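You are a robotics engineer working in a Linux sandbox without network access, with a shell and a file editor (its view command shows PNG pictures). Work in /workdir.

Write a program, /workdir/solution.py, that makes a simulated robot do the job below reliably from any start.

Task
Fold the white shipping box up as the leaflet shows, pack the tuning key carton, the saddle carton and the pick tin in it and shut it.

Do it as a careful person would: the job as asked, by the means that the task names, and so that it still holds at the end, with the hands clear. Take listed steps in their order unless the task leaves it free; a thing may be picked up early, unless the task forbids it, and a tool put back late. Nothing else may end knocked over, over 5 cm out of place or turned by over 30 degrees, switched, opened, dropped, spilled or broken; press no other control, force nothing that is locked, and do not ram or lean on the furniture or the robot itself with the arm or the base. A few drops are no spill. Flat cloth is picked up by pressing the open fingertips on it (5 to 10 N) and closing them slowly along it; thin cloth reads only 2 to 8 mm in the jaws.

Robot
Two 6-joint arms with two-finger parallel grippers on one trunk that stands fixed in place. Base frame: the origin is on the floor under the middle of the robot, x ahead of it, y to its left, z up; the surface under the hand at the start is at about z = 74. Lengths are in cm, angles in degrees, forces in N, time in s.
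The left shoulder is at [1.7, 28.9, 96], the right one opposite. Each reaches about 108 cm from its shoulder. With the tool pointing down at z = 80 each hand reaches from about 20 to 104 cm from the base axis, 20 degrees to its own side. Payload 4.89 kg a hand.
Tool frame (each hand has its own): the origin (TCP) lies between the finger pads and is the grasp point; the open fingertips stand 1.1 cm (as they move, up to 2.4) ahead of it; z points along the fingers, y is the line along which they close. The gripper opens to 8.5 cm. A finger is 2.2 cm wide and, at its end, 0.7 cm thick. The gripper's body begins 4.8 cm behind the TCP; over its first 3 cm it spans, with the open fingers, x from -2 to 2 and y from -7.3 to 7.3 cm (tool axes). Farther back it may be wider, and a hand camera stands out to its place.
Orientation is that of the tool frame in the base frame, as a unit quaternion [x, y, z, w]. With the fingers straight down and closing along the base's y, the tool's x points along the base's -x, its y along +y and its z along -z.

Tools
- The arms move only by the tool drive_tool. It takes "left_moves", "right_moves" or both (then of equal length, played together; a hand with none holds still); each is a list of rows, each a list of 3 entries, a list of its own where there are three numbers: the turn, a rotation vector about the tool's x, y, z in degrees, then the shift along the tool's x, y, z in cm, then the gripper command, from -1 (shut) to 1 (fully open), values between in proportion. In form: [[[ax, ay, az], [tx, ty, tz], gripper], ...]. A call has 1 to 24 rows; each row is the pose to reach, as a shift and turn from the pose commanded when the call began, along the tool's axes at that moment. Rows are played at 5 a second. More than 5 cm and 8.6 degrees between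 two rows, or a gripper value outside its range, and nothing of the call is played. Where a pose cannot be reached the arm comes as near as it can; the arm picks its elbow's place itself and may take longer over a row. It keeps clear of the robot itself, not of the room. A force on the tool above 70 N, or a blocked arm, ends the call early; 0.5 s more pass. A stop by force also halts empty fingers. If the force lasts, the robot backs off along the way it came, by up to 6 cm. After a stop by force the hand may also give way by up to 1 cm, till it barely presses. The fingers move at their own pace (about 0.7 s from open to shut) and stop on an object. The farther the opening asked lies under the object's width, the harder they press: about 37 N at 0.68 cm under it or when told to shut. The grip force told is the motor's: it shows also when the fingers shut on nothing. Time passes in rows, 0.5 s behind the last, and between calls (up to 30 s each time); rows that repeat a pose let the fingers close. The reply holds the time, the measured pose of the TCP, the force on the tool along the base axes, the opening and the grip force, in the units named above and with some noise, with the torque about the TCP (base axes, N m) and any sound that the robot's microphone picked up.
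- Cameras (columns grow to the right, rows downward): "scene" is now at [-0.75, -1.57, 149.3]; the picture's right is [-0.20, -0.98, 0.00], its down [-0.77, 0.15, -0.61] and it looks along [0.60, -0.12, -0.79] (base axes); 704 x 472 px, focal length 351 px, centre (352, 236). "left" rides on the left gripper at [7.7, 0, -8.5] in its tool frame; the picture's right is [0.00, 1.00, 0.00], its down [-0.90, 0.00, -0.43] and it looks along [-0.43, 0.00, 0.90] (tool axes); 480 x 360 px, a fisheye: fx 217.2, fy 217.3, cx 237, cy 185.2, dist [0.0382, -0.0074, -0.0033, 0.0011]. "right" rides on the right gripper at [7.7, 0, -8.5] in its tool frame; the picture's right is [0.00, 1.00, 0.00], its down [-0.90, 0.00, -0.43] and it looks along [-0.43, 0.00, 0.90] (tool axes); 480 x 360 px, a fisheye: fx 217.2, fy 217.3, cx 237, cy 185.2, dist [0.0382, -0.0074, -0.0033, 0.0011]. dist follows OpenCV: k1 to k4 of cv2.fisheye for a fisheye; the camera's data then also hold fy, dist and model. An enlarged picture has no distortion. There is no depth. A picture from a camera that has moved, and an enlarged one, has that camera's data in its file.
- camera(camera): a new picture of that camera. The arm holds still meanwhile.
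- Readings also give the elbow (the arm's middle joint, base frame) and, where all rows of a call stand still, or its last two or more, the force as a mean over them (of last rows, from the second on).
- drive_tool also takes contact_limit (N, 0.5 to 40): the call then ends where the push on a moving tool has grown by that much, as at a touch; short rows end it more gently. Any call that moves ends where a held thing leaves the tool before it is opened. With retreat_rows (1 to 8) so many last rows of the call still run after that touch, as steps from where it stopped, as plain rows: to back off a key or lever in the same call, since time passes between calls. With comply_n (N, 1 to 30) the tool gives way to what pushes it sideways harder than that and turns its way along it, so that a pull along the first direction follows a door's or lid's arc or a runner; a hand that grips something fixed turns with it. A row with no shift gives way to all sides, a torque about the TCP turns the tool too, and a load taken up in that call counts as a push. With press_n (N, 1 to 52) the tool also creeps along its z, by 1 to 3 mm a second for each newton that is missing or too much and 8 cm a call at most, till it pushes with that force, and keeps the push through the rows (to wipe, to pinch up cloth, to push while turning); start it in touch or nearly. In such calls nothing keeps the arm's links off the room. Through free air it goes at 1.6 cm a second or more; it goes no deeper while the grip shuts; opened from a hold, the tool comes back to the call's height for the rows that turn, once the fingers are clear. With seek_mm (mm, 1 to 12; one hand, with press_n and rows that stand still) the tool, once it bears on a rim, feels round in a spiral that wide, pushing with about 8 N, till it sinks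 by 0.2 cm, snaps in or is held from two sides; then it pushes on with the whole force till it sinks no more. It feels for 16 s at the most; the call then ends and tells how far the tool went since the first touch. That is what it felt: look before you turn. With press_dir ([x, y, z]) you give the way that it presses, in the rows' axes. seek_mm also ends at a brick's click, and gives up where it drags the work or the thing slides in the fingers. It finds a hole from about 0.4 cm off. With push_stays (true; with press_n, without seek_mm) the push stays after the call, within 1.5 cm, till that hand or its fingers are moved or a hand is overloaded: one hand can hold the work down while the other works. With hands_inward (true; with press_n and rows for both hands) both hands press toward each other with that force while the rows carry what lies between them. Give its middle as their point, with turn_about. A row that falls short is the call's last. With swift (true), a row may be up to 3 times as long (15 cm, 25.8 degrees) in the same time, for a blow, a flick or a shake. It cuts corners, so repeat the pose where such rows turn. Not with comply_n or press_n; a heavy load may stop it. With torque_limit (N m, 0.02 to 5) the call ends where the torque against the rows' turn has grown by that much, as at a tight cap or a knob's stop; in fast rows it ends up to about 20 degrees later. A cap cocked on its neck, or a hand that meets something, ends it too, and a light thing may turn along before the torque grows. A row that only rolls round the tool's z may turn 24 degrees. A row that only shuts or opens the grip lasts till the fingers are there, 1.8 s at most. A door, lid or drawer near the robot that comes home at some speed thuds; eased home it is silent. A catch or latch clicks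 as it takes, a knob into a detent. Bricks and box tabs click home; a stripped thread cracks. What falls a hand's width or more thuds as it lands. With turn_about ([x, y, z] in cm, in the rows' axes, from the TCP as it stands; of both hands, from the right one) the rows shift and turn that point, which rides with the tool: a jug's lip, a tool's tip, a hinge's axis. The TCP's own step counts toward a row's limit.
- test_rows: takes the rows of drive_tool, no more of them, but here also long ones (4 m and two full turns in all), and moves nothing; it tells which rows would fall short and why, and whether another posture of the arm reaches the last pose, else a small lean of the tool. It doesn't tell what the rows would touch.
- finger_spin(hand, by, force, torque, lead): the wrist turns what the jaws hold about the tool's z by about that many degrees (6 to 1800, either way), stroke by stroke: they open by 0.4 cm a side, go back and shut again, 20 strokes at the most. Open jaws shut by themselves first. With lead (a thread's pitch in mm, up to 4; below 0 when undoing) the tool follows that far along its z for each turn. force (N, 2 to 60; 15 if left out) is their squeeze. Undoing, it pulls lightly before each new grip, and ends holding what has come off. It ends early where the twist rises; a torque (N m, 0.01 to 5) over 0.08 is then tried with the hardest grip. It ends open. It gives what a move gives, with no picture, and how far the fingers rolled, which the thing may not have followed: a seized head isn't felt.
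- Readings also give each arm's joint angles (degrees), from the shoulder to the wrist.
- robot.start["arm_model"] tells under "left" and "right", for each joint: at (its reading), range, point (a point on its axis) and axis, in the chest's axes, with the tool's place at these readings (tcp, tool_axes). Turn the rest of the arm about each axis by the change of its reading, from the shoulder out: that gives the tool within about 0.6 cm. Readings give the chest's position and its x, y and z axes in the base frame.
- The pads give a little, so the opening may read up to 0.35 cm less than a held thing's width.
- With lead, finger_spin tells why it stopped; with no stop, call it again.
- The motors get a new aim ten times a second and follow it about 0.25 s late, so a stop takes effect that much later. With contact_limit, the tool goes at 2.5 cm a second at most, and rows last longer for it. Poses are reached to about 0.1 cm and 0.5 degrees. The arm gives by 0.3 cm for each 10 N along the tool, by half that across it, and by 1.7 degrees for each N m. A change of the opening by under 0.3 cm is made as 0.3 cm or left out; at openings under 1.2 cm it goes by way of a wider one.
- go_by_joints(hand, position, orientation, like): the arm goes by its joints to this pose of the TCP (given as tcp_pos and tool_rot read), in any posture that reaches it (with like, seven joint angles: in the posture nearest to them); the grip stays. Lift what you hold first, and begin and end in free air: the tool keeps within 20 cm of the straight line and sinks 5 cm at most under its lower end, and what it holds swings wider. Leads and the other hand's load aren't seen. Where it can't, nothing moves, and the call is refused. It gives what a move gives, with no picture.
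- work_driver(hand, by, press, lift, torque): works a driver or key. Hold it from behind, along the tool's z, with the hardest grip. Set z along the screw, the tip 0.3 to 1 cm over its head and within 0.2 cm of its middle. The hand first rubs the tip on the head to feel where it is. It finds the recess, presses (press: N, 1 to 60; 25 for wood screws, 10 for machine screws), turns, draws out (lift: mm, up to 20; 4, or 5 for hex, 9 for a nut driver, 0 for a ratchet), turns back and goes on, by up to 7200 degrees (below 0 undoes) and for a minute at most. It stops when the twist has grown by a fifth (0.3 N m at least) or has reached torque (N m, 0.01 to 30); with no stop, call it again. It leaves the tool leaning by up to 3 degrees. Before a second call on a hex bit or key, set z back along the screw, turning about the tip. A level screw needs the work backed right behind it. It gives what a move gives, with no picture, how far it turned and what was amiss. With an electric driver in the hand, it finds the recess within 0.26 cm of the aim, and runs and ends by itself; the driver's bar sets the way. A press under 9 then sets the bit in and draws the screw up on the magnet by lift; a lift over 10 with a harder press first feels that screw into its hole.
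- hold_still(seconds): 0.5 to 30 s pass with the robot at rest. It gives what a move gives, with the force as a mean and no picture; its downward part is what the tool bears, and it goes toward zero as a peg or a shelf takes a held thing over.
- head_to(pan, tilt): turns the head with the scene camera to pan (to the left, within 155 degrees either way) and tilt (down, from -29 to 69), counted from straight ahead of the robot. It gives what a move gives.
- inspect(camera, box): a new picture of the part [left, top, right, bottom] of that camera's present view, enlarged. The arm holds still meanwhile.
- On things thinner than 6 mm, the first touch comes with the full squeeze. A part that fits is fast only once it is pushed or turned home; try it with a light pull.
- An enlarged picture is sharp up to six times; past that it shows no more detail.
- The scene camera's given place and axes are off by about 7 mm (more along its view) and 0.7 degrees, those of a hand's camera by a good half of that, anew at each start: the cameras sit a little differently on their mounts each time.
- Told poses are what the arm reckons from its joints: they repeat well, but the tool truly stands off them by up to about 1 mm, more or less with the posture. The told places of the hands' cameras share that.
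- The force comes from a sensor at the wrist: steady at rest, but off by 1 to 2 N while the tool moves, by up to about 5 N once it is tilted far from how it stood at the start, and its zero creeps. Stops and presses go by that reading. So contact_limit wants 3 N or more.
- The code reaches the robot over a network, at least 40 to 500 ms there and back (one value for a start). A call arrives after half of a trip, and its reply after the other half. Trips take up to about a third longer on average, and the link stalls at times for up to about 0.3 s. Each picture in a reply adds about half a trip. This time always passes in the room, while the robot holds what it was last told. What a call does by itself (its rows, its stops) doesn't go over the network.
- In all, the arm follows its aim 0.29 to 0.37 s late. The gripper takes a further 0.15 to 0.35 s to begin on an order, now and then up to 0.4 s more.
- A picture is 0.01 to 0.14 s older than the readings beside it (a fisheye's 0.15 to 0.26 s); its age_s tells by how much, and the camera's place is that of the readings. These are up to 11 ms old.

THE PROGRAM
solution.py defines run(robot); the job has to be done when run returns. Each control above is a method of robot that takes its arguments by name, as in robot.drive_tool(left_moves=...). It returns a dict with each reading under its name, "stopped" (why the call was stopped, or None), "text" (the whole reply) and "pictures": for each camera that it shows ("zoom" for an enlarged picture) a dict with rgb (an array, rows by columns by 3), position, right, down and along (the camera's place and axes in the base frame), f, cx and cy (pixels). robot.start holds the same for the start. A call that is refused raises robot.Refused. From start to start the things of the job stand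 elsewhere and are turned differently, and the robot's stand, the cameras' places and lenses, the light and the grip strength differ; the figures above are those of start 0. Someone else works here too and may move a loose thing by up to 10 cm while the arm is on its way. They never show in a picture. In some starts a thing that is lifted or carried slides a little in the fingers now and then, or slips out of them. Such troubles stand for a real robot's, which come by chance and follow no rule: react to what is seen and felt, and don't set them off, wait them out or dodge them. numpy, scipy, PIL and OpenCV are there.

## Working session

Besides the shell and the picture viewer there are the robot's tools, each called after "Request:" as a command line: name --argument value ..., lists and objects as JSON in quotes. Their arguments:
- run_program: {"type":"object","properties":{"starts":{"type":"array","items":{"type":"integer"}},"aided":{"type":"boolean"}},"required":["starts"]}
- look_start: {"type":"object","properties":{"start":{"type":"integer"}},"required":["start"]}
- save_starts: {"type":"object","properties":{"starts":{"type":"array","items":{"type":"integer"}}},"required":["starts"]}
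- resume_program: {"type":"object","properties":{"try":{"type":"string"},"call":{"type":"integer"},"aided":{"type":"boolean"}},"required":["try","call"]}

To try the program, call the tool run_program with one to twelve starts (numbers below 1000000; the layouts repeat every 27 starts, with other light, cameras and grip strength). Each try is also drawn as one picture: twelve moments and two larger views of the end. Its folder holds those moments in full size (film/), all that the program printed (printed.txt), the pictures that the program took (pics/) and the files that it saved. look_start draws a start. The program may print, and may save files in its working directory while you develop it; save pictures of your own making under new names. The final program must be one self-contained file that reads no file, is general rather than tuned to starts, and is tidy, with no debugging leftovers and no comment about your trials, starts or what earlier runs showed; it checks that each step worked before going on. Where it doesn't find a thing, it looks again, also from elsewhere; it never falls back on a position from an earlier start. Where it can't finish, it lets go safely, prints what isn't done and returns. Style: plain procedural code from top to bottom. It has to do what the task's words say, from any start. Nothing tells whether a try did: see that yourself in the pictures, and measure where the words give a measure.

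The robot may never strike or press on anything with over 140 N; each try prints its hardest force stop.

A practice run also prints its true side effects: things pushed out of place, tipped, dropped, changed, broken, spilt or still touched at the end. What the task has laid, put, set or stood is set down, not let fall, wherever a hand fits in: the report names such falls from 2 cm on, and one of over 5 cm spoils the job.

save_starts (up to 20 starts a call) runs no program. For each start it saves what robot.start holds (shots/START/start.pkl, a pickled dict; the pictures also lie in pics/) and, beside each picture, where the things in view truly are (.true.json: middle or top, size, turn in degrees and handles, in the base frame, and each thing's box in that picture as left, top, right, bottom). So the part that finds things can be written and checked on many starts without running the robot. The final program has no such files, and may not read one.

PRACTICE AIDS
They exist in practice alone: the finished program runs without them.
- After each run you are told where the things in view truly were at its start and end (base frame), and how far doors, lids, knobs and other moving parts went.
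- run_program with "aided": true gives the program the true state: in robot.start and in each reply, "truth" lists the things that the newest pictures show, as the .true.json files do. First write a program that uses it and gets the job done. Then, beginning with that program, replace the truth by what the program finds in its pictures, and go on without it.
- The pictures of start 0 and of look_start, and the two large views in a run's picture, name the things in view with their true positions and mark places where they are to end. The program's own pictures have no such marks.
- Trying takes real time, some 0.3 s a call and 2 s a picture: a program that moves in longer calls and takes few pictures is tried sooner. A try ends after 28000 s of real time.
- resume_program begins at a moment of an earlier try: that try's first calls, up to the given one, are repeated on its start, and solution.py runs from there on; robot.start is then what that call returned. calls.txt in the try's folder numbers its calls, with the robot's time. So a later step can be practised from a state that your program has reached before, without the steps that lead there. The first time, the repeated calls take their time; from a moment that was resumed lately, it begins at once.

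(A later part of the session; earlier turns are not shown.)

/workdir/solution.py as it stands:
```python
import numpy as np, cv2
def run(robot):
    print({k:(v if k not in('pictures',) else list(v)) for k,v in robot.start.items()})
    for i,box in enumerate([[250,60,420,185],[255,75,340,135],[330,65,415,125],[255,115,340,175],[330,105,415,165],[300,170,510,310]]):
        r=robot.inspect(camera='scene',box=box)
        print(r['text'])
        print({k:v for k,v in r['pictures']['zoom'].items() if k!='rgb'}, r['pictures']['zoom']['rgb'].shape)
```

```bash
cd /workdir; cat > /tmp/m.py <<'EOF'
import json,glob,pickle,numpy as np,cv2
ims=[]
for s in range(27):
    st=pickle.load(open(f'shots/{s}/start.pkl','rb'))
    th={}
    for c in ['scene','left','right']:
        for t in json.load(open(f'shots/{s}/pics/000_{c}.true.json'))['things']:
            th[t['name']]=t
    o=f"{s:2d} "
    for n in ['white shipping box','tuning key carton','saddle carton','pick tin']:
        t=th.get(n)
        o+= f"{n[:4]} {t['centre'][0]:.0f},{t['centre'][1]:.0f} y{t['yaw']:.0f} | " if t else 'none |'
    o+=str(th['white shipping box']['size'])+str(th['white shipping box']['foot_top_z'])
    o+=' '+','.join(n for n in th if 'white ship' not in n and n not in ['tuning key carton','saddle carton','pick tin','folded yellow t-shirt'])
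    print(o)
    im=st['pictures']['scene']['rgb'].copy()
    cv2.putText(im,str(s),(10,30),0,1,(255,0,0),2)
    ims.append(im)
for k in range(0,27,9):
    sub=[cv2.resize(i[:400,60:660],None,fx=.8,fy=.8,interpolation=cv2.INTER_AREA) for i in ims[k:k+9]]
    g=np.vstack([np.hstack(sub[i:i+3]) for i in (0,3,6)])
    cv2.imwrite(f'/tmp/g{k//9}.png',g[...,::-1])
EOF
python3 /tmp/m.py
```

```text
 0 whit 59,-22 y139 | tuni 64,5 y-39 | sadd 49,4 y115 | pick 78,16 y-131 | [16.3, 15.3, 0.3][74.0, 74.3] 
 1 whit 59,-10 y172 | tuni 43,4 y114 | sadd 67,17 y165 | pick 79,16 y-1 | [16.3, 15.3, 0.3][74.0, 74.3] 
 2 whit 66,-18 y49 | tuni 51,12 y18 | sadd 84,1 y84 | pick 78,12 y86 | [16.3, 15.3, 0.3][74.0, 74.3] black power plug
 3 whit 74,-13 y167 | tuni 62,7 y110 | sadd 82,15 y3 | pick 92,8 y133 | [16.3, 15.3, 0.3][74.0, 74.3] black power plug
 4 whit 52,-14 y-150 | tuni 54,12 y115 | sadd 65,10 y-106 | pick 74,11 y-135 | [16.3, 15.3, 0.3][74.0, 74.3] black power plug
 5 whit 60,-7 y117 | tuni 62,20 y5 | sadd 78,17 y-30 | pick 76,27 y-115 | [16.3, 15.3, 0.3][74.0, 74.3] 
 6 whit 59,-13 y106 | tuni 62,9 y98 | sadd 70,9 y173 | pick 83,3 y80 | [16.3, 15.3, 0.3][74.0, 74.3] black power plug,black power lead
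 7 whit 61,-23 y-174 | tuni 49,-1 y-155 | sadd 63,2 y-17 | pick 73,-1 y91 | [16.3, 15.3, 0.3][74.0, 74.3] 
 8 whit 68,-28 y179 | tuni 50,-2 y162 | sadd 67,-1 y-142 | pick 92,-2 y-28 | [16.3, 15.3, 0.3][74.0, 74.3] black power plug
 9 whit 68,-19 y138 | tuni 64,5 y-51 | sadd 75,7 y55 | pick 89,0 y179 | [16.3, 15.3, 0.3][74.0, 74.3] 
10 whit 49,-9 y130 | tuni 89,13 y93 | sadd 59,17 y164 | pick 69,6 y-94 | [16.3, 15.3, 0.3][74.0, 74.3] box leaflet,black power lead,black power plug
11 whit 54,-26 y172 | tuni 43,-6 y-64 | sadd 78,-6 y-2 | pick 69,0 y97 | [16.3, 15.3, 0.3][74.0, 74.3] black power plug
12 whit 65,-22 y122 | tuni 50,4 y-148 | sadd 60,4 y53 | pick 75,6 y-124 | [16.3, 15.3, 0.3][74.0, 74.3] 
13 whit 56,-12 y149 | tuni 55,16 y-9 | sadd 69,18 y157 | pick 80,12 y-26 | [16.3, 15.3, 0.3][74.0, 74.3] box leaflet,black power lead,black power plug
14 whit 64,-7 y171 | tuni 58,14 y46 | sadd 93,16 y-165 | pick 82,16 y103 | [16.3, 15.3, 0.3][74.0, 74.3] 
15 whit 71,-11 y165 | tuni 68,16 y166 | sadd 85,12 y-126 | pick 94,15 y73 | [16.3, 15.3, 0.3][74.0, 74.3] black power plug
16 whit 57,-11 y111 | tuni 54,9 y-51 | sadd 93,11 y166 | pick 76,9 y102 | [16.3, 15.3, 0.3][74.0, 74.3] 
17 whit 54,-10 y-168 | tuni 61,12 y-171 | sadd 89,10 y-143 | pick 75,10 y-127 | [16.3, 15.3, 0.3][74.0, 74.3] box leaflet
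18 whit 60,-18 y154 | tuni 46,8 y-152 | sadd 56,8 y-47 | pick 68,5 y166 | [16.3, 15.3, 0.3][74.0, 74.3] black power lead,black power plug
19 whit 61,-8 y179 | tuni 75,22 y-102 | sadd 44,10 y65 | pick 55,16 y-12 | [16.3, 15.3, 0.3][74.0, 74.3] box leaflet,black power lead
20 whit 64,-13 y83 | tuni 69,10 y-20 | sadd 96,13 y6 | pick 86,13 y116 | [16.3, 15.3, 0.3][74.0, 74.3] black power plug
21 whit 70,-1 y169 | tuni 69,22 y-164 | sadd 82,23 y-125 | pick 96,14 y67 | [16.3, 15.3, 0.3][74.0, 74.3] 
22 whit 56,-14 y126 | tuni 41,12 y-39 | sadd 66,9 y69 | pick 79,7 y106 | [16.3, 15.3, 0.3][74.0, 74.3] box leaflet
23 whit 63,-18 y122 | tuni 53,2 y-160 | sadd 90,-3 y-97 | pick 81,1 y-91 | [16.3, 15.3, 0.3][74.0, 74.3] black power plug
24 whit 60,-3 y-158 | tuni 71,22 y134 | sadd 55,23 y-41 | pick 89,18 y92 | [16.3, 15.3, 0.3][74.0, 74.3] 
25 whit 62,-6 y153 | tuni 61,19 y23 | sadd 90,22 y-128 | pick 79,20 y148 | [16.3, 15.3, 0.3][74.0, 74.3] 
26 whit 61,-15 y77 | tuni 57,6 y105 | sadd 83,-3 y-56 | pick 84,6 y-150 | [16.3, 15.3, 0.3][74.0, 74.3] 
```

View /tmp/g0.png

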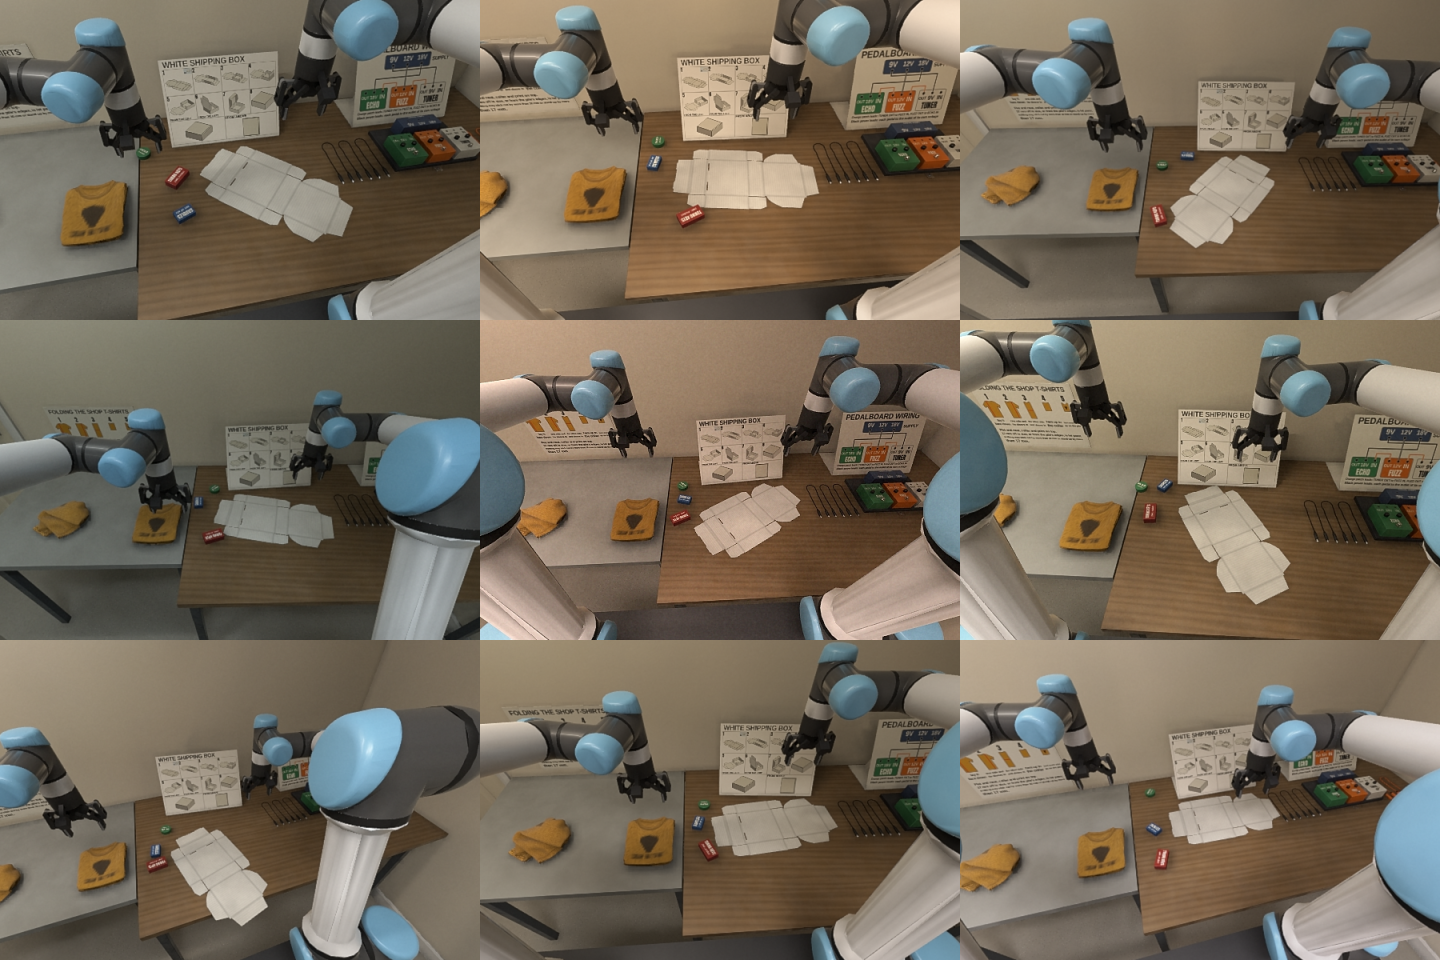

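View /tmp/g1.png

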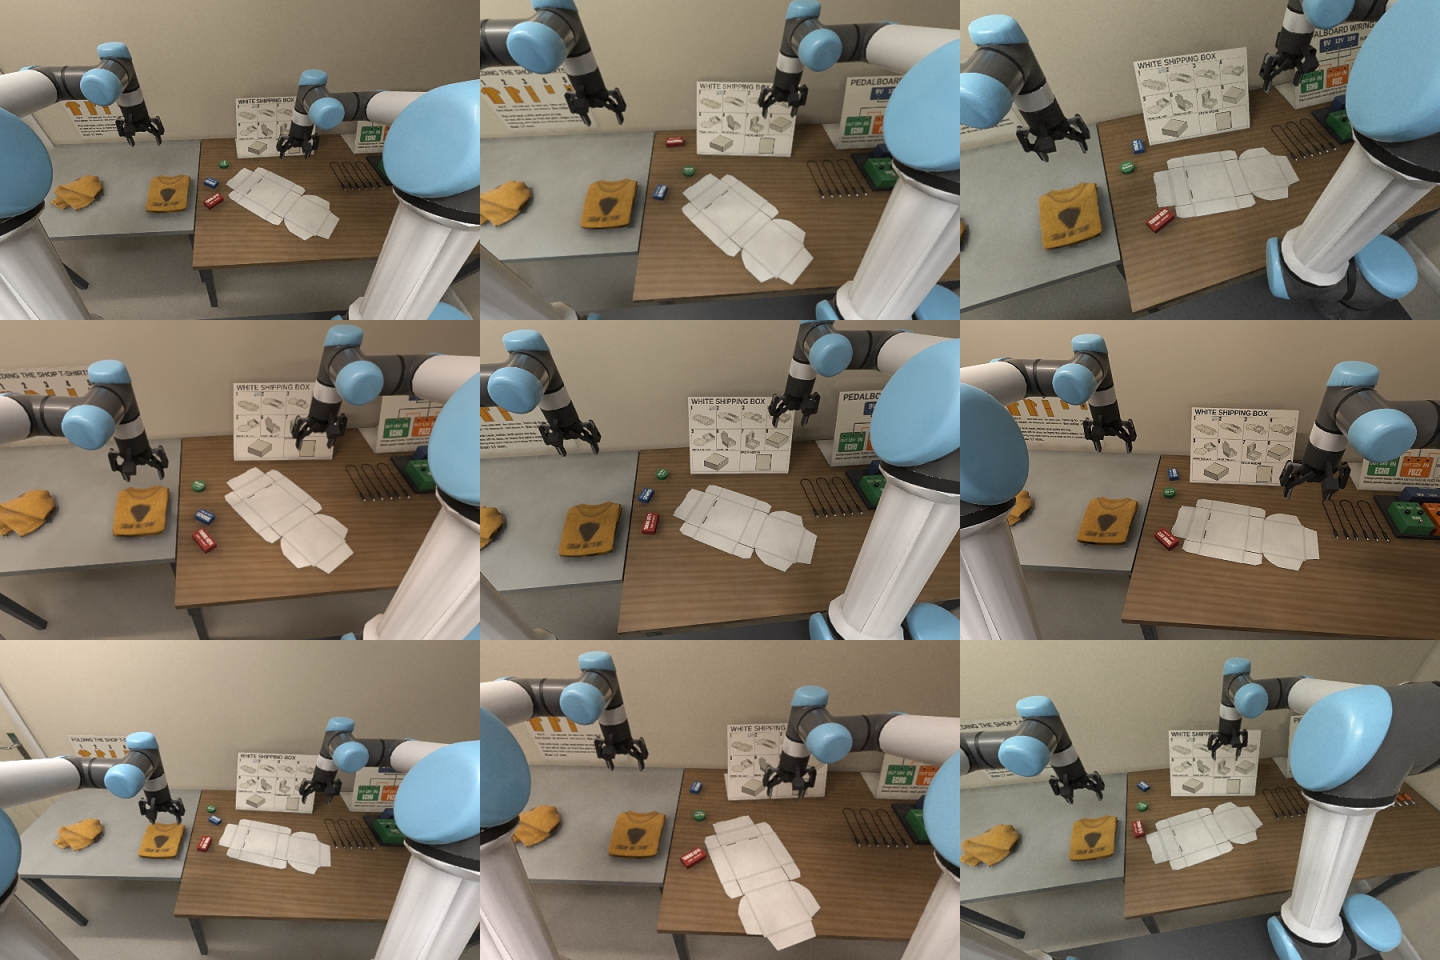

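View /tmp/g2.png

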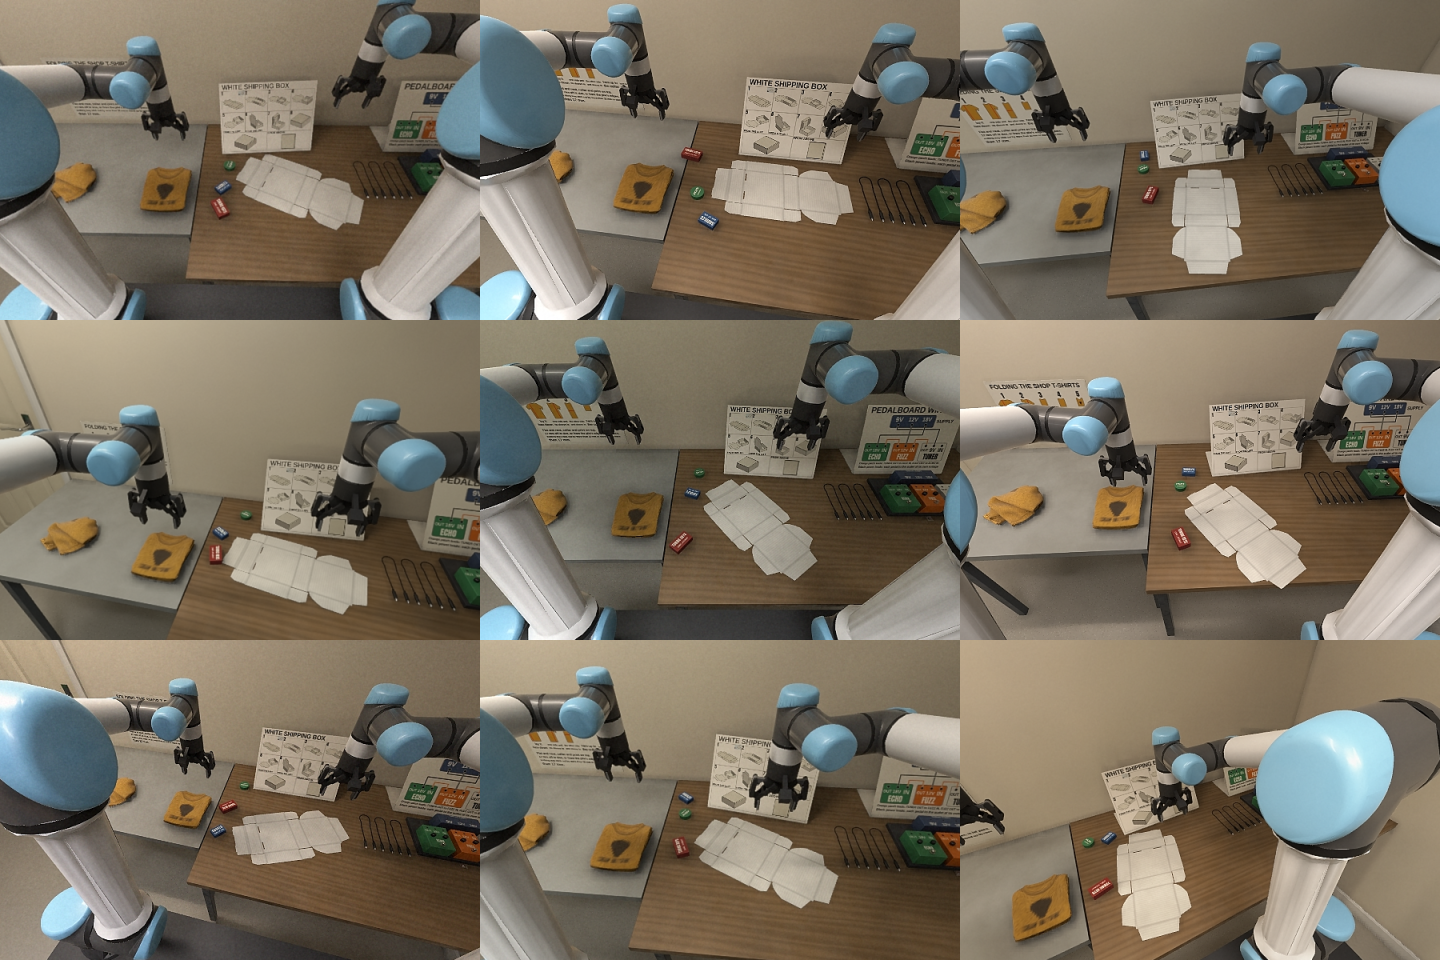

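```bash
cd /workdir; cat > /tmp/m.py <<'EOF'
import json,glob,pickle,numpy as np,cv2,collections
D=collections.defaultdict(list)
for s in range(27):
    th={}
    for c in ['scene','left','right']:
        for t in json.load(open(f'shots/{s}/pics/000_{c}.true.json'))['things']:
            th[t['name']]=t
    b=th['white shipping box']; a=np.radians(b['yaw']); R=np.array([[np.cos(a),-np.sin(a),0],[np.sin(a),np.cos(a),0],[0,0,1]])
    c=np.array(b['centre']);c[2]=74
    for n,t in th.items():
        if 'moves' in t and 'white' in n:
            D[n[19:]].append(np.r_[R.T@(t['centre']-c),R.T@(t['pivot']-c),R.T@np.array(t['axis']),R.T@(np.array(t.get('handles',[c])[0])-c),t['now'],t['shut_open']])
        if 'leaflet' in n: print(s,t)
np.set_printoptions(precision=2,suppress=True,linewidth=200)
for n,v in D.items(): print(f'{n:18s}',len(v),np.mean(v,0), np.std(v,0)[12])
EOF
python3 /tmp/m.py
```

```text
10 {'name': 'box leaflet', 'centre': [87.6, -19.4, 87.3], 'size': [42.0, 19.3, 26.5], 'yaw': -96.0, 'tilt': 0, 'foot_top_z': [74.0, 100.5], 'box': [132, 182, 397, 360]}
13 {'name': 'box leaflet', 'centre': [88.2, -21.6, 87.3], 'size': [42.0, 19.3, 26.5], 'yaw': -95.0, 'tilt': 0, 'foot_top_z': [74.0, 100.5], 'box': [147, 173, 432, 356]}
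17 {'name': 'box leaflet', 'centre': [86.8, -26.2, 87.3], 'size': [42.0, 19.3, 26.5], 'yaw': -99.0, 'tilt': 0, 'foot_top_z': [74.0, 100.5], 'box': [71, 161, 394, 353]}
19 {'name': 'box leaflet', 'centre': [87.9, -18.7, 87.3], 'size': [42.0, 19.3, 26.5], 'yaw': -90.0, 'tilt': 0, 'foot_top_z': [74.0, 100.5], 'box': [153, 205, 423, 394]}
22 {'name': 'box leaflet', 'centre': [87.4, -26.7, 87.3], 'size': [42.0, 19.3, 26.5], 'yaw': -95.0, 'tilt': 0, 'foot_top_z': [74.0, 100.5], 'box': [129, 214, 341, 349]}
right front ear    7 [ 10.8  -10.21   0.1   10.91  -7.28   0.1   -1.    -0.     0.    10.41 -12.5    0.1    0.    90.     0.  ] 0.0
back wall          24 [-0.02 10.31  0.1  -0.    7.65  0.1   1.    0.    0.    0.    0.    0.    0.   90.    0.  ] 0.0
lid                22 [-0.05 20.12  0.1  -0.03 12.95  0.1   1.    0.    0.    0.    0.    0.    0.   90.    0.  ] 0.0
right back ear     16 [10.78 10.26  0.1  10.85  7.33  0.1   1.    0.    0.   10.35 12.54  0.1   0.   90.    0.  ] 0.0
left back ear      22 [-10.83  10.22   0.1  -10.88   7.29   0.1    1.     0.     0.    -9.78  12.49   0.1    0.    90.     0.  ] 0.0
inner wall         12 [  0.04 -16.27   0.1    0.02 -13.63   0.1   -1.    -0.     0.     0.03 -18.08   0.1    0.    90.     0.  ] 0.0
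right side         15 [10.8   0.01  0.1   8.15  0.01  0.1   0.   -1.    0.    0.    0.    0.    0.   90.    0.  ] 0.0
right lid wing     15 [ 9.67 20.48  0.1   7.66 20.15  0.1   0.   -1.    0.   11.35 21.73  0.1   0.   90.    0.  ] 0.0
left side          18 [-10.83  -0.04   0.1   -8.14  -0.02   0.1   -0.     1.     0.     0.     0.     0.     0.    90.     0.  ] 0.0
wall top           11 [  0.01 -13.31   0.1    0.01 -12.97   0.1   -1.    -0.     0.     0.     0.     0.     0.    90.     0.  ] 0.0
front wall         12 [  0.04 -10.34   0.1    0.03  -7.68   0.1   -1.    -0.     0.     0.     0.     0.     0.    90.     0.  ] 0.0
left front ear     10 [-10.78 -10.29   0.1  -10.87  -7.35   0.1   -1.    -0.     0.    -9.72 -12.54   0.1    0.    90.     0.  ] 0.0
left lid wing      20 [ -9.78  20.42   0.1   -7.75  20.1    0.1   -0.     1.     0.   -11.46  21.68   0.1    0.    90.     0.  ] 0.0
lid flap           9 [-0.06 29.47  0.1  -0.06 27.25  0.1   1.    0.    0.   -0.05 30.95  0.1   0.   90.    0.  ] 0.0
```

```bash
mkdir -p /workdir/dev; cd /workdir; cat > dev/util.py <<'EOF'
import json,numpy as np,cv2
def loadpic(path):
    p=json.load(open(path.replace('.png','.json')))
    p={k:(np.array(v) if isinstance(v,list) else v) for k,v in p.items()}
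    p['rgb']=cv2.imread(path)[...,::-1].copy()
    return p
def project(p,X):
    d=np.asarray(X,float)-p['position']
    x,y,z=d@p['right'],d@p['down'],d@p['along']
    if p.get('model')=='fisheye':
        r=np.hypot(x,y)+1e-9; th=np.arctan2(r,z); k=p['dist']
        t=th*(1+k[0]*th**2+k[1]*th**4+k[2]*th**6+k[3]*th**8)
        return np.stack([p['cx']+p['f']*t*x/r,p['cy']+p['fy']*t*y/r],-1)
    return np.stack([p['cx']+p['f']*x/z,p['cy']+p.get('fy',p['f'])*y/z],-1)
def rectify(p,c,yaw,ur,vr,z,s=20):
    a=np.radians(yaw);U=np.array([np.cos(a),np.sin(a),0]);V=np.array([-np.sin(a),np.cos(a),0])
    us=np.arange(ur[0],ur[1],1/s);vs=np.arange(vr[1],vr[0],-1/s)
    X=np.array([c[0],c[1],z])+us[None,:,None]*U+vs[:,None,None]*V
    m=project(p,X).astype(np.float32)
    return cv2.remap(p['rgb'],m[...,0],m[...,1],cv2.INTER_CUBIC)
EOF
cat > /tmp/m.py <<'EOF'
import sys; sys.path.insert(0,'dev')
from util import *
p=loadpic('runs/001_start0/pics/006_zoom.png')
im=rectify(p,[58.6,-21.7],139,[-18,18],[-23,36],74.3,20).copy()
for u in range(-15,16,5):
    cv2.line(im,((u+18)*20,0),((u+18)*20,15),(255,0,0),1);cv2.putText(im,str(u),((u+18)*20,30),0,.5,(255,255,0))
for v in range(-20,36,5):
    cv2.line(im,(0,(36-v)*20),(15,(36-v)*20),(255,0,0),1);cv2.putText(im,str(v),(20,(36-v)*20),0,.5,(255,255,0))
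cv2.imwrite('/tmp/a.png',im[...,::-1])
EOF
python3 /tmp/m.py
```

```text
(no output)
```

View /tmp/a.png

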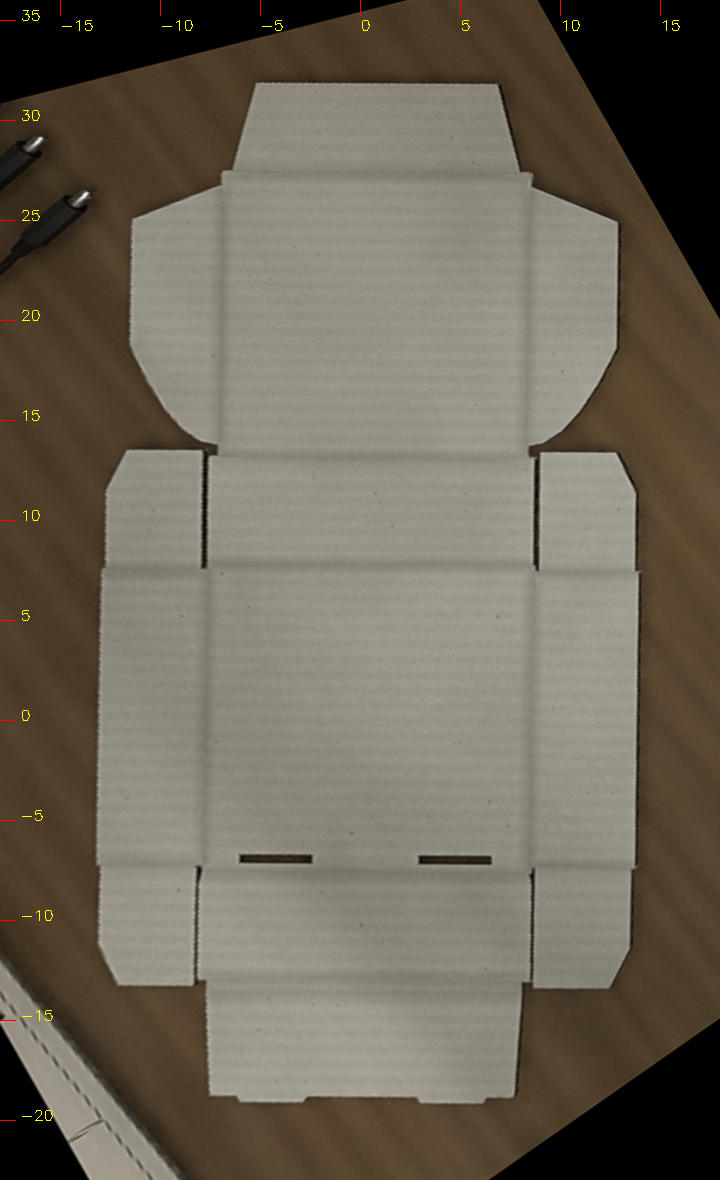

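```bash
cd /workdir; pip list 2>/dev/null | head -30
cat > dev/lib.py <<'EOF'
import numpy as np, cv2, json
from scipy.spatial.transform import Rotation as Rot
np.set_printoptions(precision=2,suppress=True,linewidth=200)
S={}
HANDS=('left','right')
def rot(axis,deg):
    a=np.asarray(axis,float); return Rot.from_rotvec(a/np.linalg.norm(a)*np.radians(deg)).as_matrix()
def frame(z,y):
    z=np.asarray(z,float);z=z/np.linalg.norm(z);y=np.asarray(y,float);y=y-z*(y@z);y/=np.linalg.norm(y)
    return np.column_stack([np.cross(y,z),y,z])
def meas(h):
    r=S['r'];return np.array(r[h+'_tcp_pos'],float),Rot.from_quat(r[h+'_tool_rot']).as_matrix()
def sync(h):
    p,R=meas(h);S[h]=(p,R,S[h][2])
def init(robot,g=None):
    S['robot']=robot;S['r']=robot.start
    for h in HANDS:
        w=robot.start[h+'_width']
        S[h]=meas(h)+(w if w>0.3 and robot.start[h+'_gripper_force']<5 else 0,)
def gcmd(w): return float(np.clip(w/8.5*2-1,-1,1))
def status(tag=''):
    r=S['r'];o=f"{tag} t={r['time_s']:.0f} "
    for h in HANDS:
        p,R=meas(h)
        o+=f"| {h[0]} err{p-S[h][0]} {np.degrees(Rot.from_matrix(R@S[h][1].T).magnitude()):.1f}d F{np.array(r[h+'_contact_force'])} w{r[h+'_width']} "
    snd=[l for l in r['text'].split('\n') if 'sound' in l.lower() or 'click' in l.lower() or 'heard' in l.lower()]
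    print(o,r['stopped'] or '',*snd)
def move(left=None,right=None,step=4.0,turn=8.0,**kw):
    paths={h:p for h,p in (('left',left),('right',right)) if p is not None}
    paths={h:(p if isinstance(p,list) else [p]) for h,p in paths.items()}
    n=max(len(p) for p in paths.values())
    for h in paths: paths[h]=[S[h]]+paths[h]+[paths[h][-1]]*(n-len(paths[h]))
    rows={h:[] for h in paths}
    for i in range(n):
        k=1
        for h,p in paths.items():
            k=max(k,int(np.ceil(np.linalg.norm(p[i+1][0]-p[i][0])/step-1e-6)),int(np.ceil(np.degrees(Rot.from_matrix(p[i][1].T@p[i+1][1]).magnitude())/turn-1e-6)))
        for h,p in paths.items():
            rv=Rot.from_matrix(p[i][1].T@p[i+1][1]).as_rotvec()
            for j in range(1,k+1):
                t=j/k
                rows[h].append((p[i][0]+(p[i+1][0]-p[i][0])*t,p[i][1]@Rot.from_rotvec(rv*t).as_matrix(),p[i][2]+(p[i+1][2]-p[i][2])*t))
    N=len(next(iter(rows.values())))
    i=0
    while i<N:
        m=min(24,N-i)
        for h in rows:
            for j in range(m):
                if np.degrees(Rot.from_matrix(S[h][1].T@rows[h][i+j][1]).magnitude())>160: m=j;break
        a={}
        for h in rows:
            p0,R0,_=S[h]
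            a[h+'_moves']=[[np.degrees(Rot.from_matrix(R0.T@R).as_rotvec()).tolist(),(R0.T@(p-p0)).tolist(),gcmd(w)] for p,R,w in rows[h][i:i+m]]
        r=S['r']=S['robot'].drive_tool(**a,**kw)
        for h in rows: S[h]=rows[h][i+m-1]
        if r['stopped'] or 'press_n' in kw or 'comply_n' in kw:
            for h in rows: sync(h)
            if r['stopped']: return r['stopped']
        i+=m
    return None
def look(cam='scene',box=None):
    r=S['robot'].inspect(camera=cam,box=box) if box is not None else S['robot'].camera(camera=cam)
    S['truth']=r.get('truth',[])
    return next(iter(r['pictures'].values()))
def setbox(truth):
    for t in truth:
        if t['name']=='white shipping box':
            S['O']=np.array([t['centre'][0],t['centre'][1],74.0]);S['B']=rot([0,0,1],t['yaw']);S['yaw']=t['yaw']
def angles():
    o=''
    for t in S['truth']:
        if t['name']=='white shipping box': o=f"box {t['centre']} yaw {t['yaw']} tilt {t['tilt']} "+o
        elif t['name'].startswith('white ship') and 'now' in t: o+=f"{t['name'][19:]}={t['now']:.0f} "
    print('   ',o)
def W(u,v,z): return S['O']+S['B']@np.array([u,v,z],float)
def D(u,v,z): return S['B']@np.array([u,v,z],float)
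def project(p,X):
    d=np.asarray(X,float)-p['position']
    x,y,z=d@p['right'],d@p['down'],d@p['along']
    if p.get('model')=='fisheye':
        r=np.hypot(x,y)+1e-9; th=np.arctan2(r,z); k=p['dist']
        t=th*(1+k[0]*th**2+k[1]*th**4+k[2]*th**6+k[3]*th**8)
        return np.stack([p['cx']+p['f']*t*x/r,p['cy']+p['fy']*t*y/r],-1)
    return np.stack([p['cx']+p['f']*x/z,p['cy']+p.get('fy',p['f'])*y/z],-1)
def snap(X=None,half=60,tag=''):
    if 'scene' not in S:
        S['scene']=S['robot'].start['pictures'].get('scene') or look('scene')
    c=project(S['scene'],W(0,0,3) if X is None else X)
    p=look('scene',[int(max(0,c[0]-1.5*half)),int(max(0,c[1]-half)),int(min(704,c[0]+1.5*half)),int(min(472,c[1]+half))])
    if tag: print(tag)
    angles()
    return p
EOF
cat > dev/mk.sh <<'EOF'
#!/bin/bash
cat /workdir/dev/lib.py "$@" > /workdir/solution.py
EOF
chmod +x dev/mk.sh
cat > dev/e.py <<'EOF'
def run(robot):
    init(robot);setbox(robot.start['truth'])
    DOWN=frame([0,0,-1],[0,1,0])
    # finger length versus opening, on bare table
    p=np.array([40,-25,80.])
    move(right=(p,DOWN,8.5));status('over');print(S['r']['text']);print(list(S['r']['pictures']),list(S['r']))
    for w in (8.5,7,5.5,4,2,0):
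        move(right=[(np.array([38,-25,77.]),DOWN,w)]*4)
        st=move(right=(np.array([38,-25,74.5]),DOWN,w),step=0.12,contact_limit=3)
        print(w,st,S['r']['right_tcp_pos'],S['r']['right_contact_force'],S['r']['right_width'])
        S['r']=robot.hold_still(seconds=0.5);print(S['r']['right_tcp_pos'],S['r']['right_contact_force'])
    move(right=(np.array([38,-25,82.]),DOWN,0));status('up')
    snap(np.array([38,-25,85.]))
    look('right')
    move(right=(np.array([38,-15,82.]),frame([0,0,-1],[1,0,0]),0));status('up')
    snap(np.array([38,-15,85.]),80)
    move(right=(np.array([38,-15,82.]),frame([0,0,-1],[0,1,0]),0));status('up')
    snap(np.array([38,-15,85.]),80)
EOF
dev/mk.sh dev/e.py
```

```text
(no output)
```

Request:
run_program --starts '[1]' --aided true

```text
start 1: the program ran to its end; ended at 46 s after 26 calls; force stops 0; side effects: none; picture: runs/004_start1/film.png
truly, at the start (base frame, cm): white shipping box middle [58.8, -9.7, 74.1], turned 172.0 degrees; tuning key carton middle [43.0, 4.2, 75.2], turned 114.0 degrees; white shipping box inside top [58.8, -9.9, 74.3], turned 172.0 degrees; saddle carton middle [67.4, 16.8, 75.0], turned 165.0 degrees; pick tin middle [78.7, 15.8, 74.9], turned -1.0 degrees; folded yellow t-shirt middle [55.2, 35.5, 77.1], turned -89.0 degrees; folded yellow t-shirt middle [55.5, 35.9, 75.0], turned -91.0 degrees; white shipping box inner wall middle [61.0, 6.4, 74.1], turned to -0.0 degrees (shut 90.0, open 0.0); white shipping box wall top middle [60.6, 3.5, 74.1], turned to -0.0 degrees (shut 90.0, open 0.0); white shipping box back wall middle [57.5, -19.9, 74.1], turned to -0.0 degrees (shut 90.0, open 0.0); white shipping box right back ear middle [46.8, -18.4, 74.1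], turned to 0.0 degrees (shut 90.0, open 0.0); white shipping box front wall middle [60.2, 0.5, 74.1], turned to -0.0 degrees (shut 90.0, open 0.0); white shipping box right front ear middle [49.5, 1.9, 74.1], turned to -0.0 degrees (shut 90.0, open 0.0); white shipping box lid middle [56.2, -29.6, 74.1], turned to 0.0 degrees (shut 90.0, open 0.0); white shipping box right lid wing middle [46.5, -28.7, 74.1], turned to 0.0 degrees (shut 90.0, open 0.0); white shipping box right side middle [48.1, -8.3, 74.1], turned to -0.0 degrees (shut 90.0, open 0.0)
truly, at the end (base frame, cm): white shipping box middle [58.8, -9.7, 74.1], turned 172.0 degrees; tuning key carton middle [43.0, 4.2, 75.2], turned 114.0 degrees; white shipping box inside top [58.8, -9.9, 74.3], turned 172.0 degrees; saddle carton middle [67.4, 16.8, 75.0], turned 165.0 degrees; pick tin middle [78.7, 15.8, 74.9], turned -1.0 degrees; white shipping box right back ear middle [46.8, -18.4, 74.1], turned to 0.0 degrees (shut 90.0, open 0.0); white shipping box right side middle [48.1, -8.3, 74.1], turned to -0.0 degrees (shut 90.0, open 0.0); white shipping box right lid wing middle [46.5, -28.7, 74.1], turned to 0.0 degrees (shut 90.0, open 0.0); white shipping box back wall middle [57.5, -19.9, 74.1], turned to -0.0 degrees (shut 90.0, open 0.0); white shipping box right front ear middle [49.5, 1.9, 74.1], turned to -0.0 degrees (shut 90.0, open 0.0); white shipping box lid middle [56.2, -29.6, 74.1], turned to 0.0 degrees (shut 90.0, open 0.0); folded yellow t-shirt middle [55.2, 35.5, 77.1], turned -89.0 degrees; folded yellow t-shirt middle [55.5, 35.9, 75.0], turned -91.0 degrees; white shipping box front wall middle [60.2, 0.5, 74.1], turned to -0.0 degrees (shut 90.0, open 0.0); white shipping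 box inner wall middle [61.0, 6.4, 74.1], turned to -0.0 degrees (shut 90.0, open 0.0); white shipping box lid flap middle [54.9, -38.9, 74.1], turned to 0.0 degrees (shut 90.0, open 0.0)
truly, parts that move: white shipping box inner wall turns from 90 (shut) to 0 (open) degrees: -0 at the start, -0 to -0 on the way, -0 at the end; white shipping box wall top turns from 90 (shut) to 0 (open) degrees: -0 at the start, -0 to -0 on the way, -0 at the end; white shipping box back wall turns from 90 (shut) to 0 (open) degrees: -0 at the start, -0 to -0 on the way, -0 at the end; white shipping box right back ear turns from 90 (shut) to 0 (open) degrees: 0 at the start, 0 to 0 on the way, 0 at the end; white shipping box front wall turns from 90 (shut) to 0 (open) degrees: -0 at the start, -0 to -0 on the way, -0 at the end; white shipping box right front ear turns from 90 (shut) to 0 (open) degrees: -0 at the start, -0 to -0 on the way, -0 at the end; white shipping box lid turns from 90 (shut) to 0 (open) degrees: 0 at the start, 0 to 0 on the way, 0 at the end; white shipping box right lid wing turns from 90 (shut) to 0 (open) degrees: 0 at the start, 0 to 0 on the way, 0 at the end
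rce', 'right_joint angles', 'right_elbow', "right joints allow a turn about the tool's z of", 'chest position', 'chest axes', 'head pan, tilt', 'truth', 'pictures']
8.5 stopped in row 19 (right hand): the force on the tool changed by as much as was asked; the commanded pose now lies on the row's line, as far along as the tool got [38.01, -24.99, 75.11] [0.1, -0.2, 1.2] 8.52
[38.01, -24.99, 75.11] [0.1, -0.1, 0.9]
7 stopped in row 14 (right hand): the force on the tool changed by as much as was asked; the commanded pose now lies on the row's line, as far along as the tool got [38.06, -25.0, 75.65] [0.2, 0.1, 0.7] 7.03
[38.06, -25.0, 75.66] [-0.3, 0.1, 0.6]
5.5 stopped in row 10 (right hand): the force on the tool changed by as much as was asked; the commanded pose now lies on the row's line, as far along as the tool got [37.95, -24.99, 76.03] [0.4, -0.1, 0.9] 5.52
[37.95, -24.99, 76.03] [0.4, -0.1, 0.6]
4 stopped in row 8 (right hand): the force on the tool changed by as much as was asked; the commanded pose now lies on the row's line, as far along as the tool got [38.01, -25.0, 76.28] [-0.2, 0.6, 0.5] 4.03
[38.01, -25.0, 76.29] [0.0, 0.1, 0.5]
2 stopped in row 7 (right hand): the force on the tool changed by as much as was asked; the commanded pose now lies on the row's line, as far along as the tool got [38.0, -24.97, 76.45] [-0.4, 0.1, 0.7] 2.04
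[38.01, -24.97, 76.45] [0.0, -0.3, 0.5]
0 stopped in row 7 (right hand): the force on the tool changed by as much as was asked; the commanded pose now lies on the row's line, as far along as the tool got [38.02, -24.97, 76.41] [-0.1, 0.1, 0.4] 0.0
[38.01, -24.97, 76.42] [-0.2, -0.2, 0.3]
up t=38 | l err[0.01 0.   0.  ] 0.0d F[ 0.3 -0.1 -0.1] w8.52 | r err[-0.08 -0.06 -0.05] 0.4d F[ 0.3 -0.2 -0.1] w0.0  
    box [58.8, -9.7, 74.1] yaw 172.0 tilt 0 right lid wing=0 right back ear=0 lid=0 right side=-0 back wall=-0 lid flap=0 inner wall=-0 left lid wing=0 
up t=42 | l err[0.01 0.01 0.  ] 0.0d F[ 0.5  0.2 -0.3] w8.52 | r err[-0.04 -0.03 -0.03] 0.2d F[ 0.  -0.4  0.5] w0.0  
    box [58.8, -9.7, 74.1] yaw 172.0 tilt 0 right back ear=0 right side=-0 right lid wing=0 back wall=-0 right front ear=-0 lid=0 front wall=-0 inner wall=-0 lid flap=0 
up t=45 | l err[0. 0. 0.] 0.0d F[ 0.5  0.  -0.1] w8.52 | r err[-0.04 -0.03 -0.01] 0.3d F[ 0.2 -0.5  0.5] w0.0  
    box [58.8, -9.7, 74.1] yaw 172.0 tilt 0 right back ear=0 right side=-0 right lid wing=0 back wall=-0 right front ear=-0 lid=0 front wall=-0 inner wall=-0 lid flap=0
```

```bash
cd /workdir; head -22 runs/004_start1/printed.txt | cut -c1-250; cat runs/004_start1/calls.txt | cut -c1-200 | head -8; ls runs/004_start1/pics; cat > dev/tile.py <<'EOF'
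import sys,glob,cv2,numpy as np,os
# tile.py run first last [cols] [scale]
run=sorted(glob.glob('/workdir/runs/*'))[-1] if sys.argv[1]=='last' else glob.glob('/workdir/runs/'+sys.argv[1]+'*')[0]
fs=[f for f in sorted(glob.glob(run+'/pics/*.png')) if not os.path.basename(f).startswith('000_')]
a=int(sys.argv[2]) if len(sys.argv)>2 else 0; b=int(sys.argv[3]) if len(sys.argv)>3 else 999
cols=int(sys.argv[4]) if len(sys.argv)>4 else 2; sc=float(sys.argv[5]) if len(sys.argv)>5 else 1
fs=fs[a:b]; ims=[]
for f in fs:
    im=cv2.imread(f); c=np.zeros((472,704,3),np.uint8); s=min(704/im.shape[1],472/im.shape[0]); im=cv2.resize(im,None,fx=s,fy=s); c[:im.shape[0],:im.shape[1]]=im[:472,:704]
    c=np.clip(255*(c/255.)**0.75,0,255).astype(np.uint8)
    cv2.putText(c,os.path.basename(f),(5,22),0,.8,(0,255,255),2); ims.append(cv2.resize(c,None,fx=sc,fy=sc,interpolation=cv2.INTER_AREA))
while len(ims)%cols: ims.append(np.zeros_like(ims[0]))
cv2.imwrite('/tmp/a.png',np.vstack([np.hstack(ims[i:i+cols]) for i in range(0,len(ims),cols)])); print(run,len(fs))
EOF
python3 dev/tile.py last
```

```text
over t=2 | l err[0.01 0.   0.  ] 0.0d F[0.2 0.  0. ] w8.52 | r err[0.   0.02 0.01] 0.2d F[0.3 0.  0.2] w8.52  
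time_s: 2.4
left_tcp_pos: [58.61, 21.95, 98.94]
left_tool_rot: [0.0, 1.0, 0.0, 0.0]
left_contact_force: [0.2, 0.0, 0.0]
left_wrist_torque: [0.01, 0.03, 0.0]
left_width: 8.52
left_gripper_force: 0.1
left_joint angles: [7.1, 11.2, 0.0, 100.6, 111.8, 90.0, 7.1]
left_elbow: [14.11, 40.3, 137.72]
right_tcp_pos: [40.0, -24.98, 80.01]
right_tool_rot: [-0.001, 1.0, 0.001, 0.001]
right_contact_force: [0.3, 0.0, 0.2]
right_wrist_torque: [0.01, 0.04, 0.0]
right_width: 8.52
right_gripper_force: 0.0
right_joint angles: [5.9, 7.9, 0.0, 141.9, 149.9, 89.9, 5.8]
right_elbow: [11.7, -40.7, 138.11]
right joints allow a turn about the tool's z of: [170.0, -180.0]
chest position: [0.02, -0.0, 96.0]
chest axes: [[1.0, 0.0, -0.0001], [0.0, 1.0, 0.0], [0.0001, 0.0, 1.0]]
head pan, tilt: [-4.6, 53.3]
1 2.4 s drive_tool
2 4.0 s drive_tool
3 8.4 s drive_tool
4 9.5 s hold_still
5 11.8 s drive_tool
6 15.2 s drive_tool
7 16.4 s hold_still
8 18.0 s drive_tool
000_left.json
000_left.png
000_right.json
000_right.png
000_scene.json
000_scene.png
027_zoom.json
027_zoom.png
028_right.json
028_right.png
030_zoom.json
030_zoom.png
033_zoom.json
033_zoom.png
/workdir/runs/004_start1 4
```

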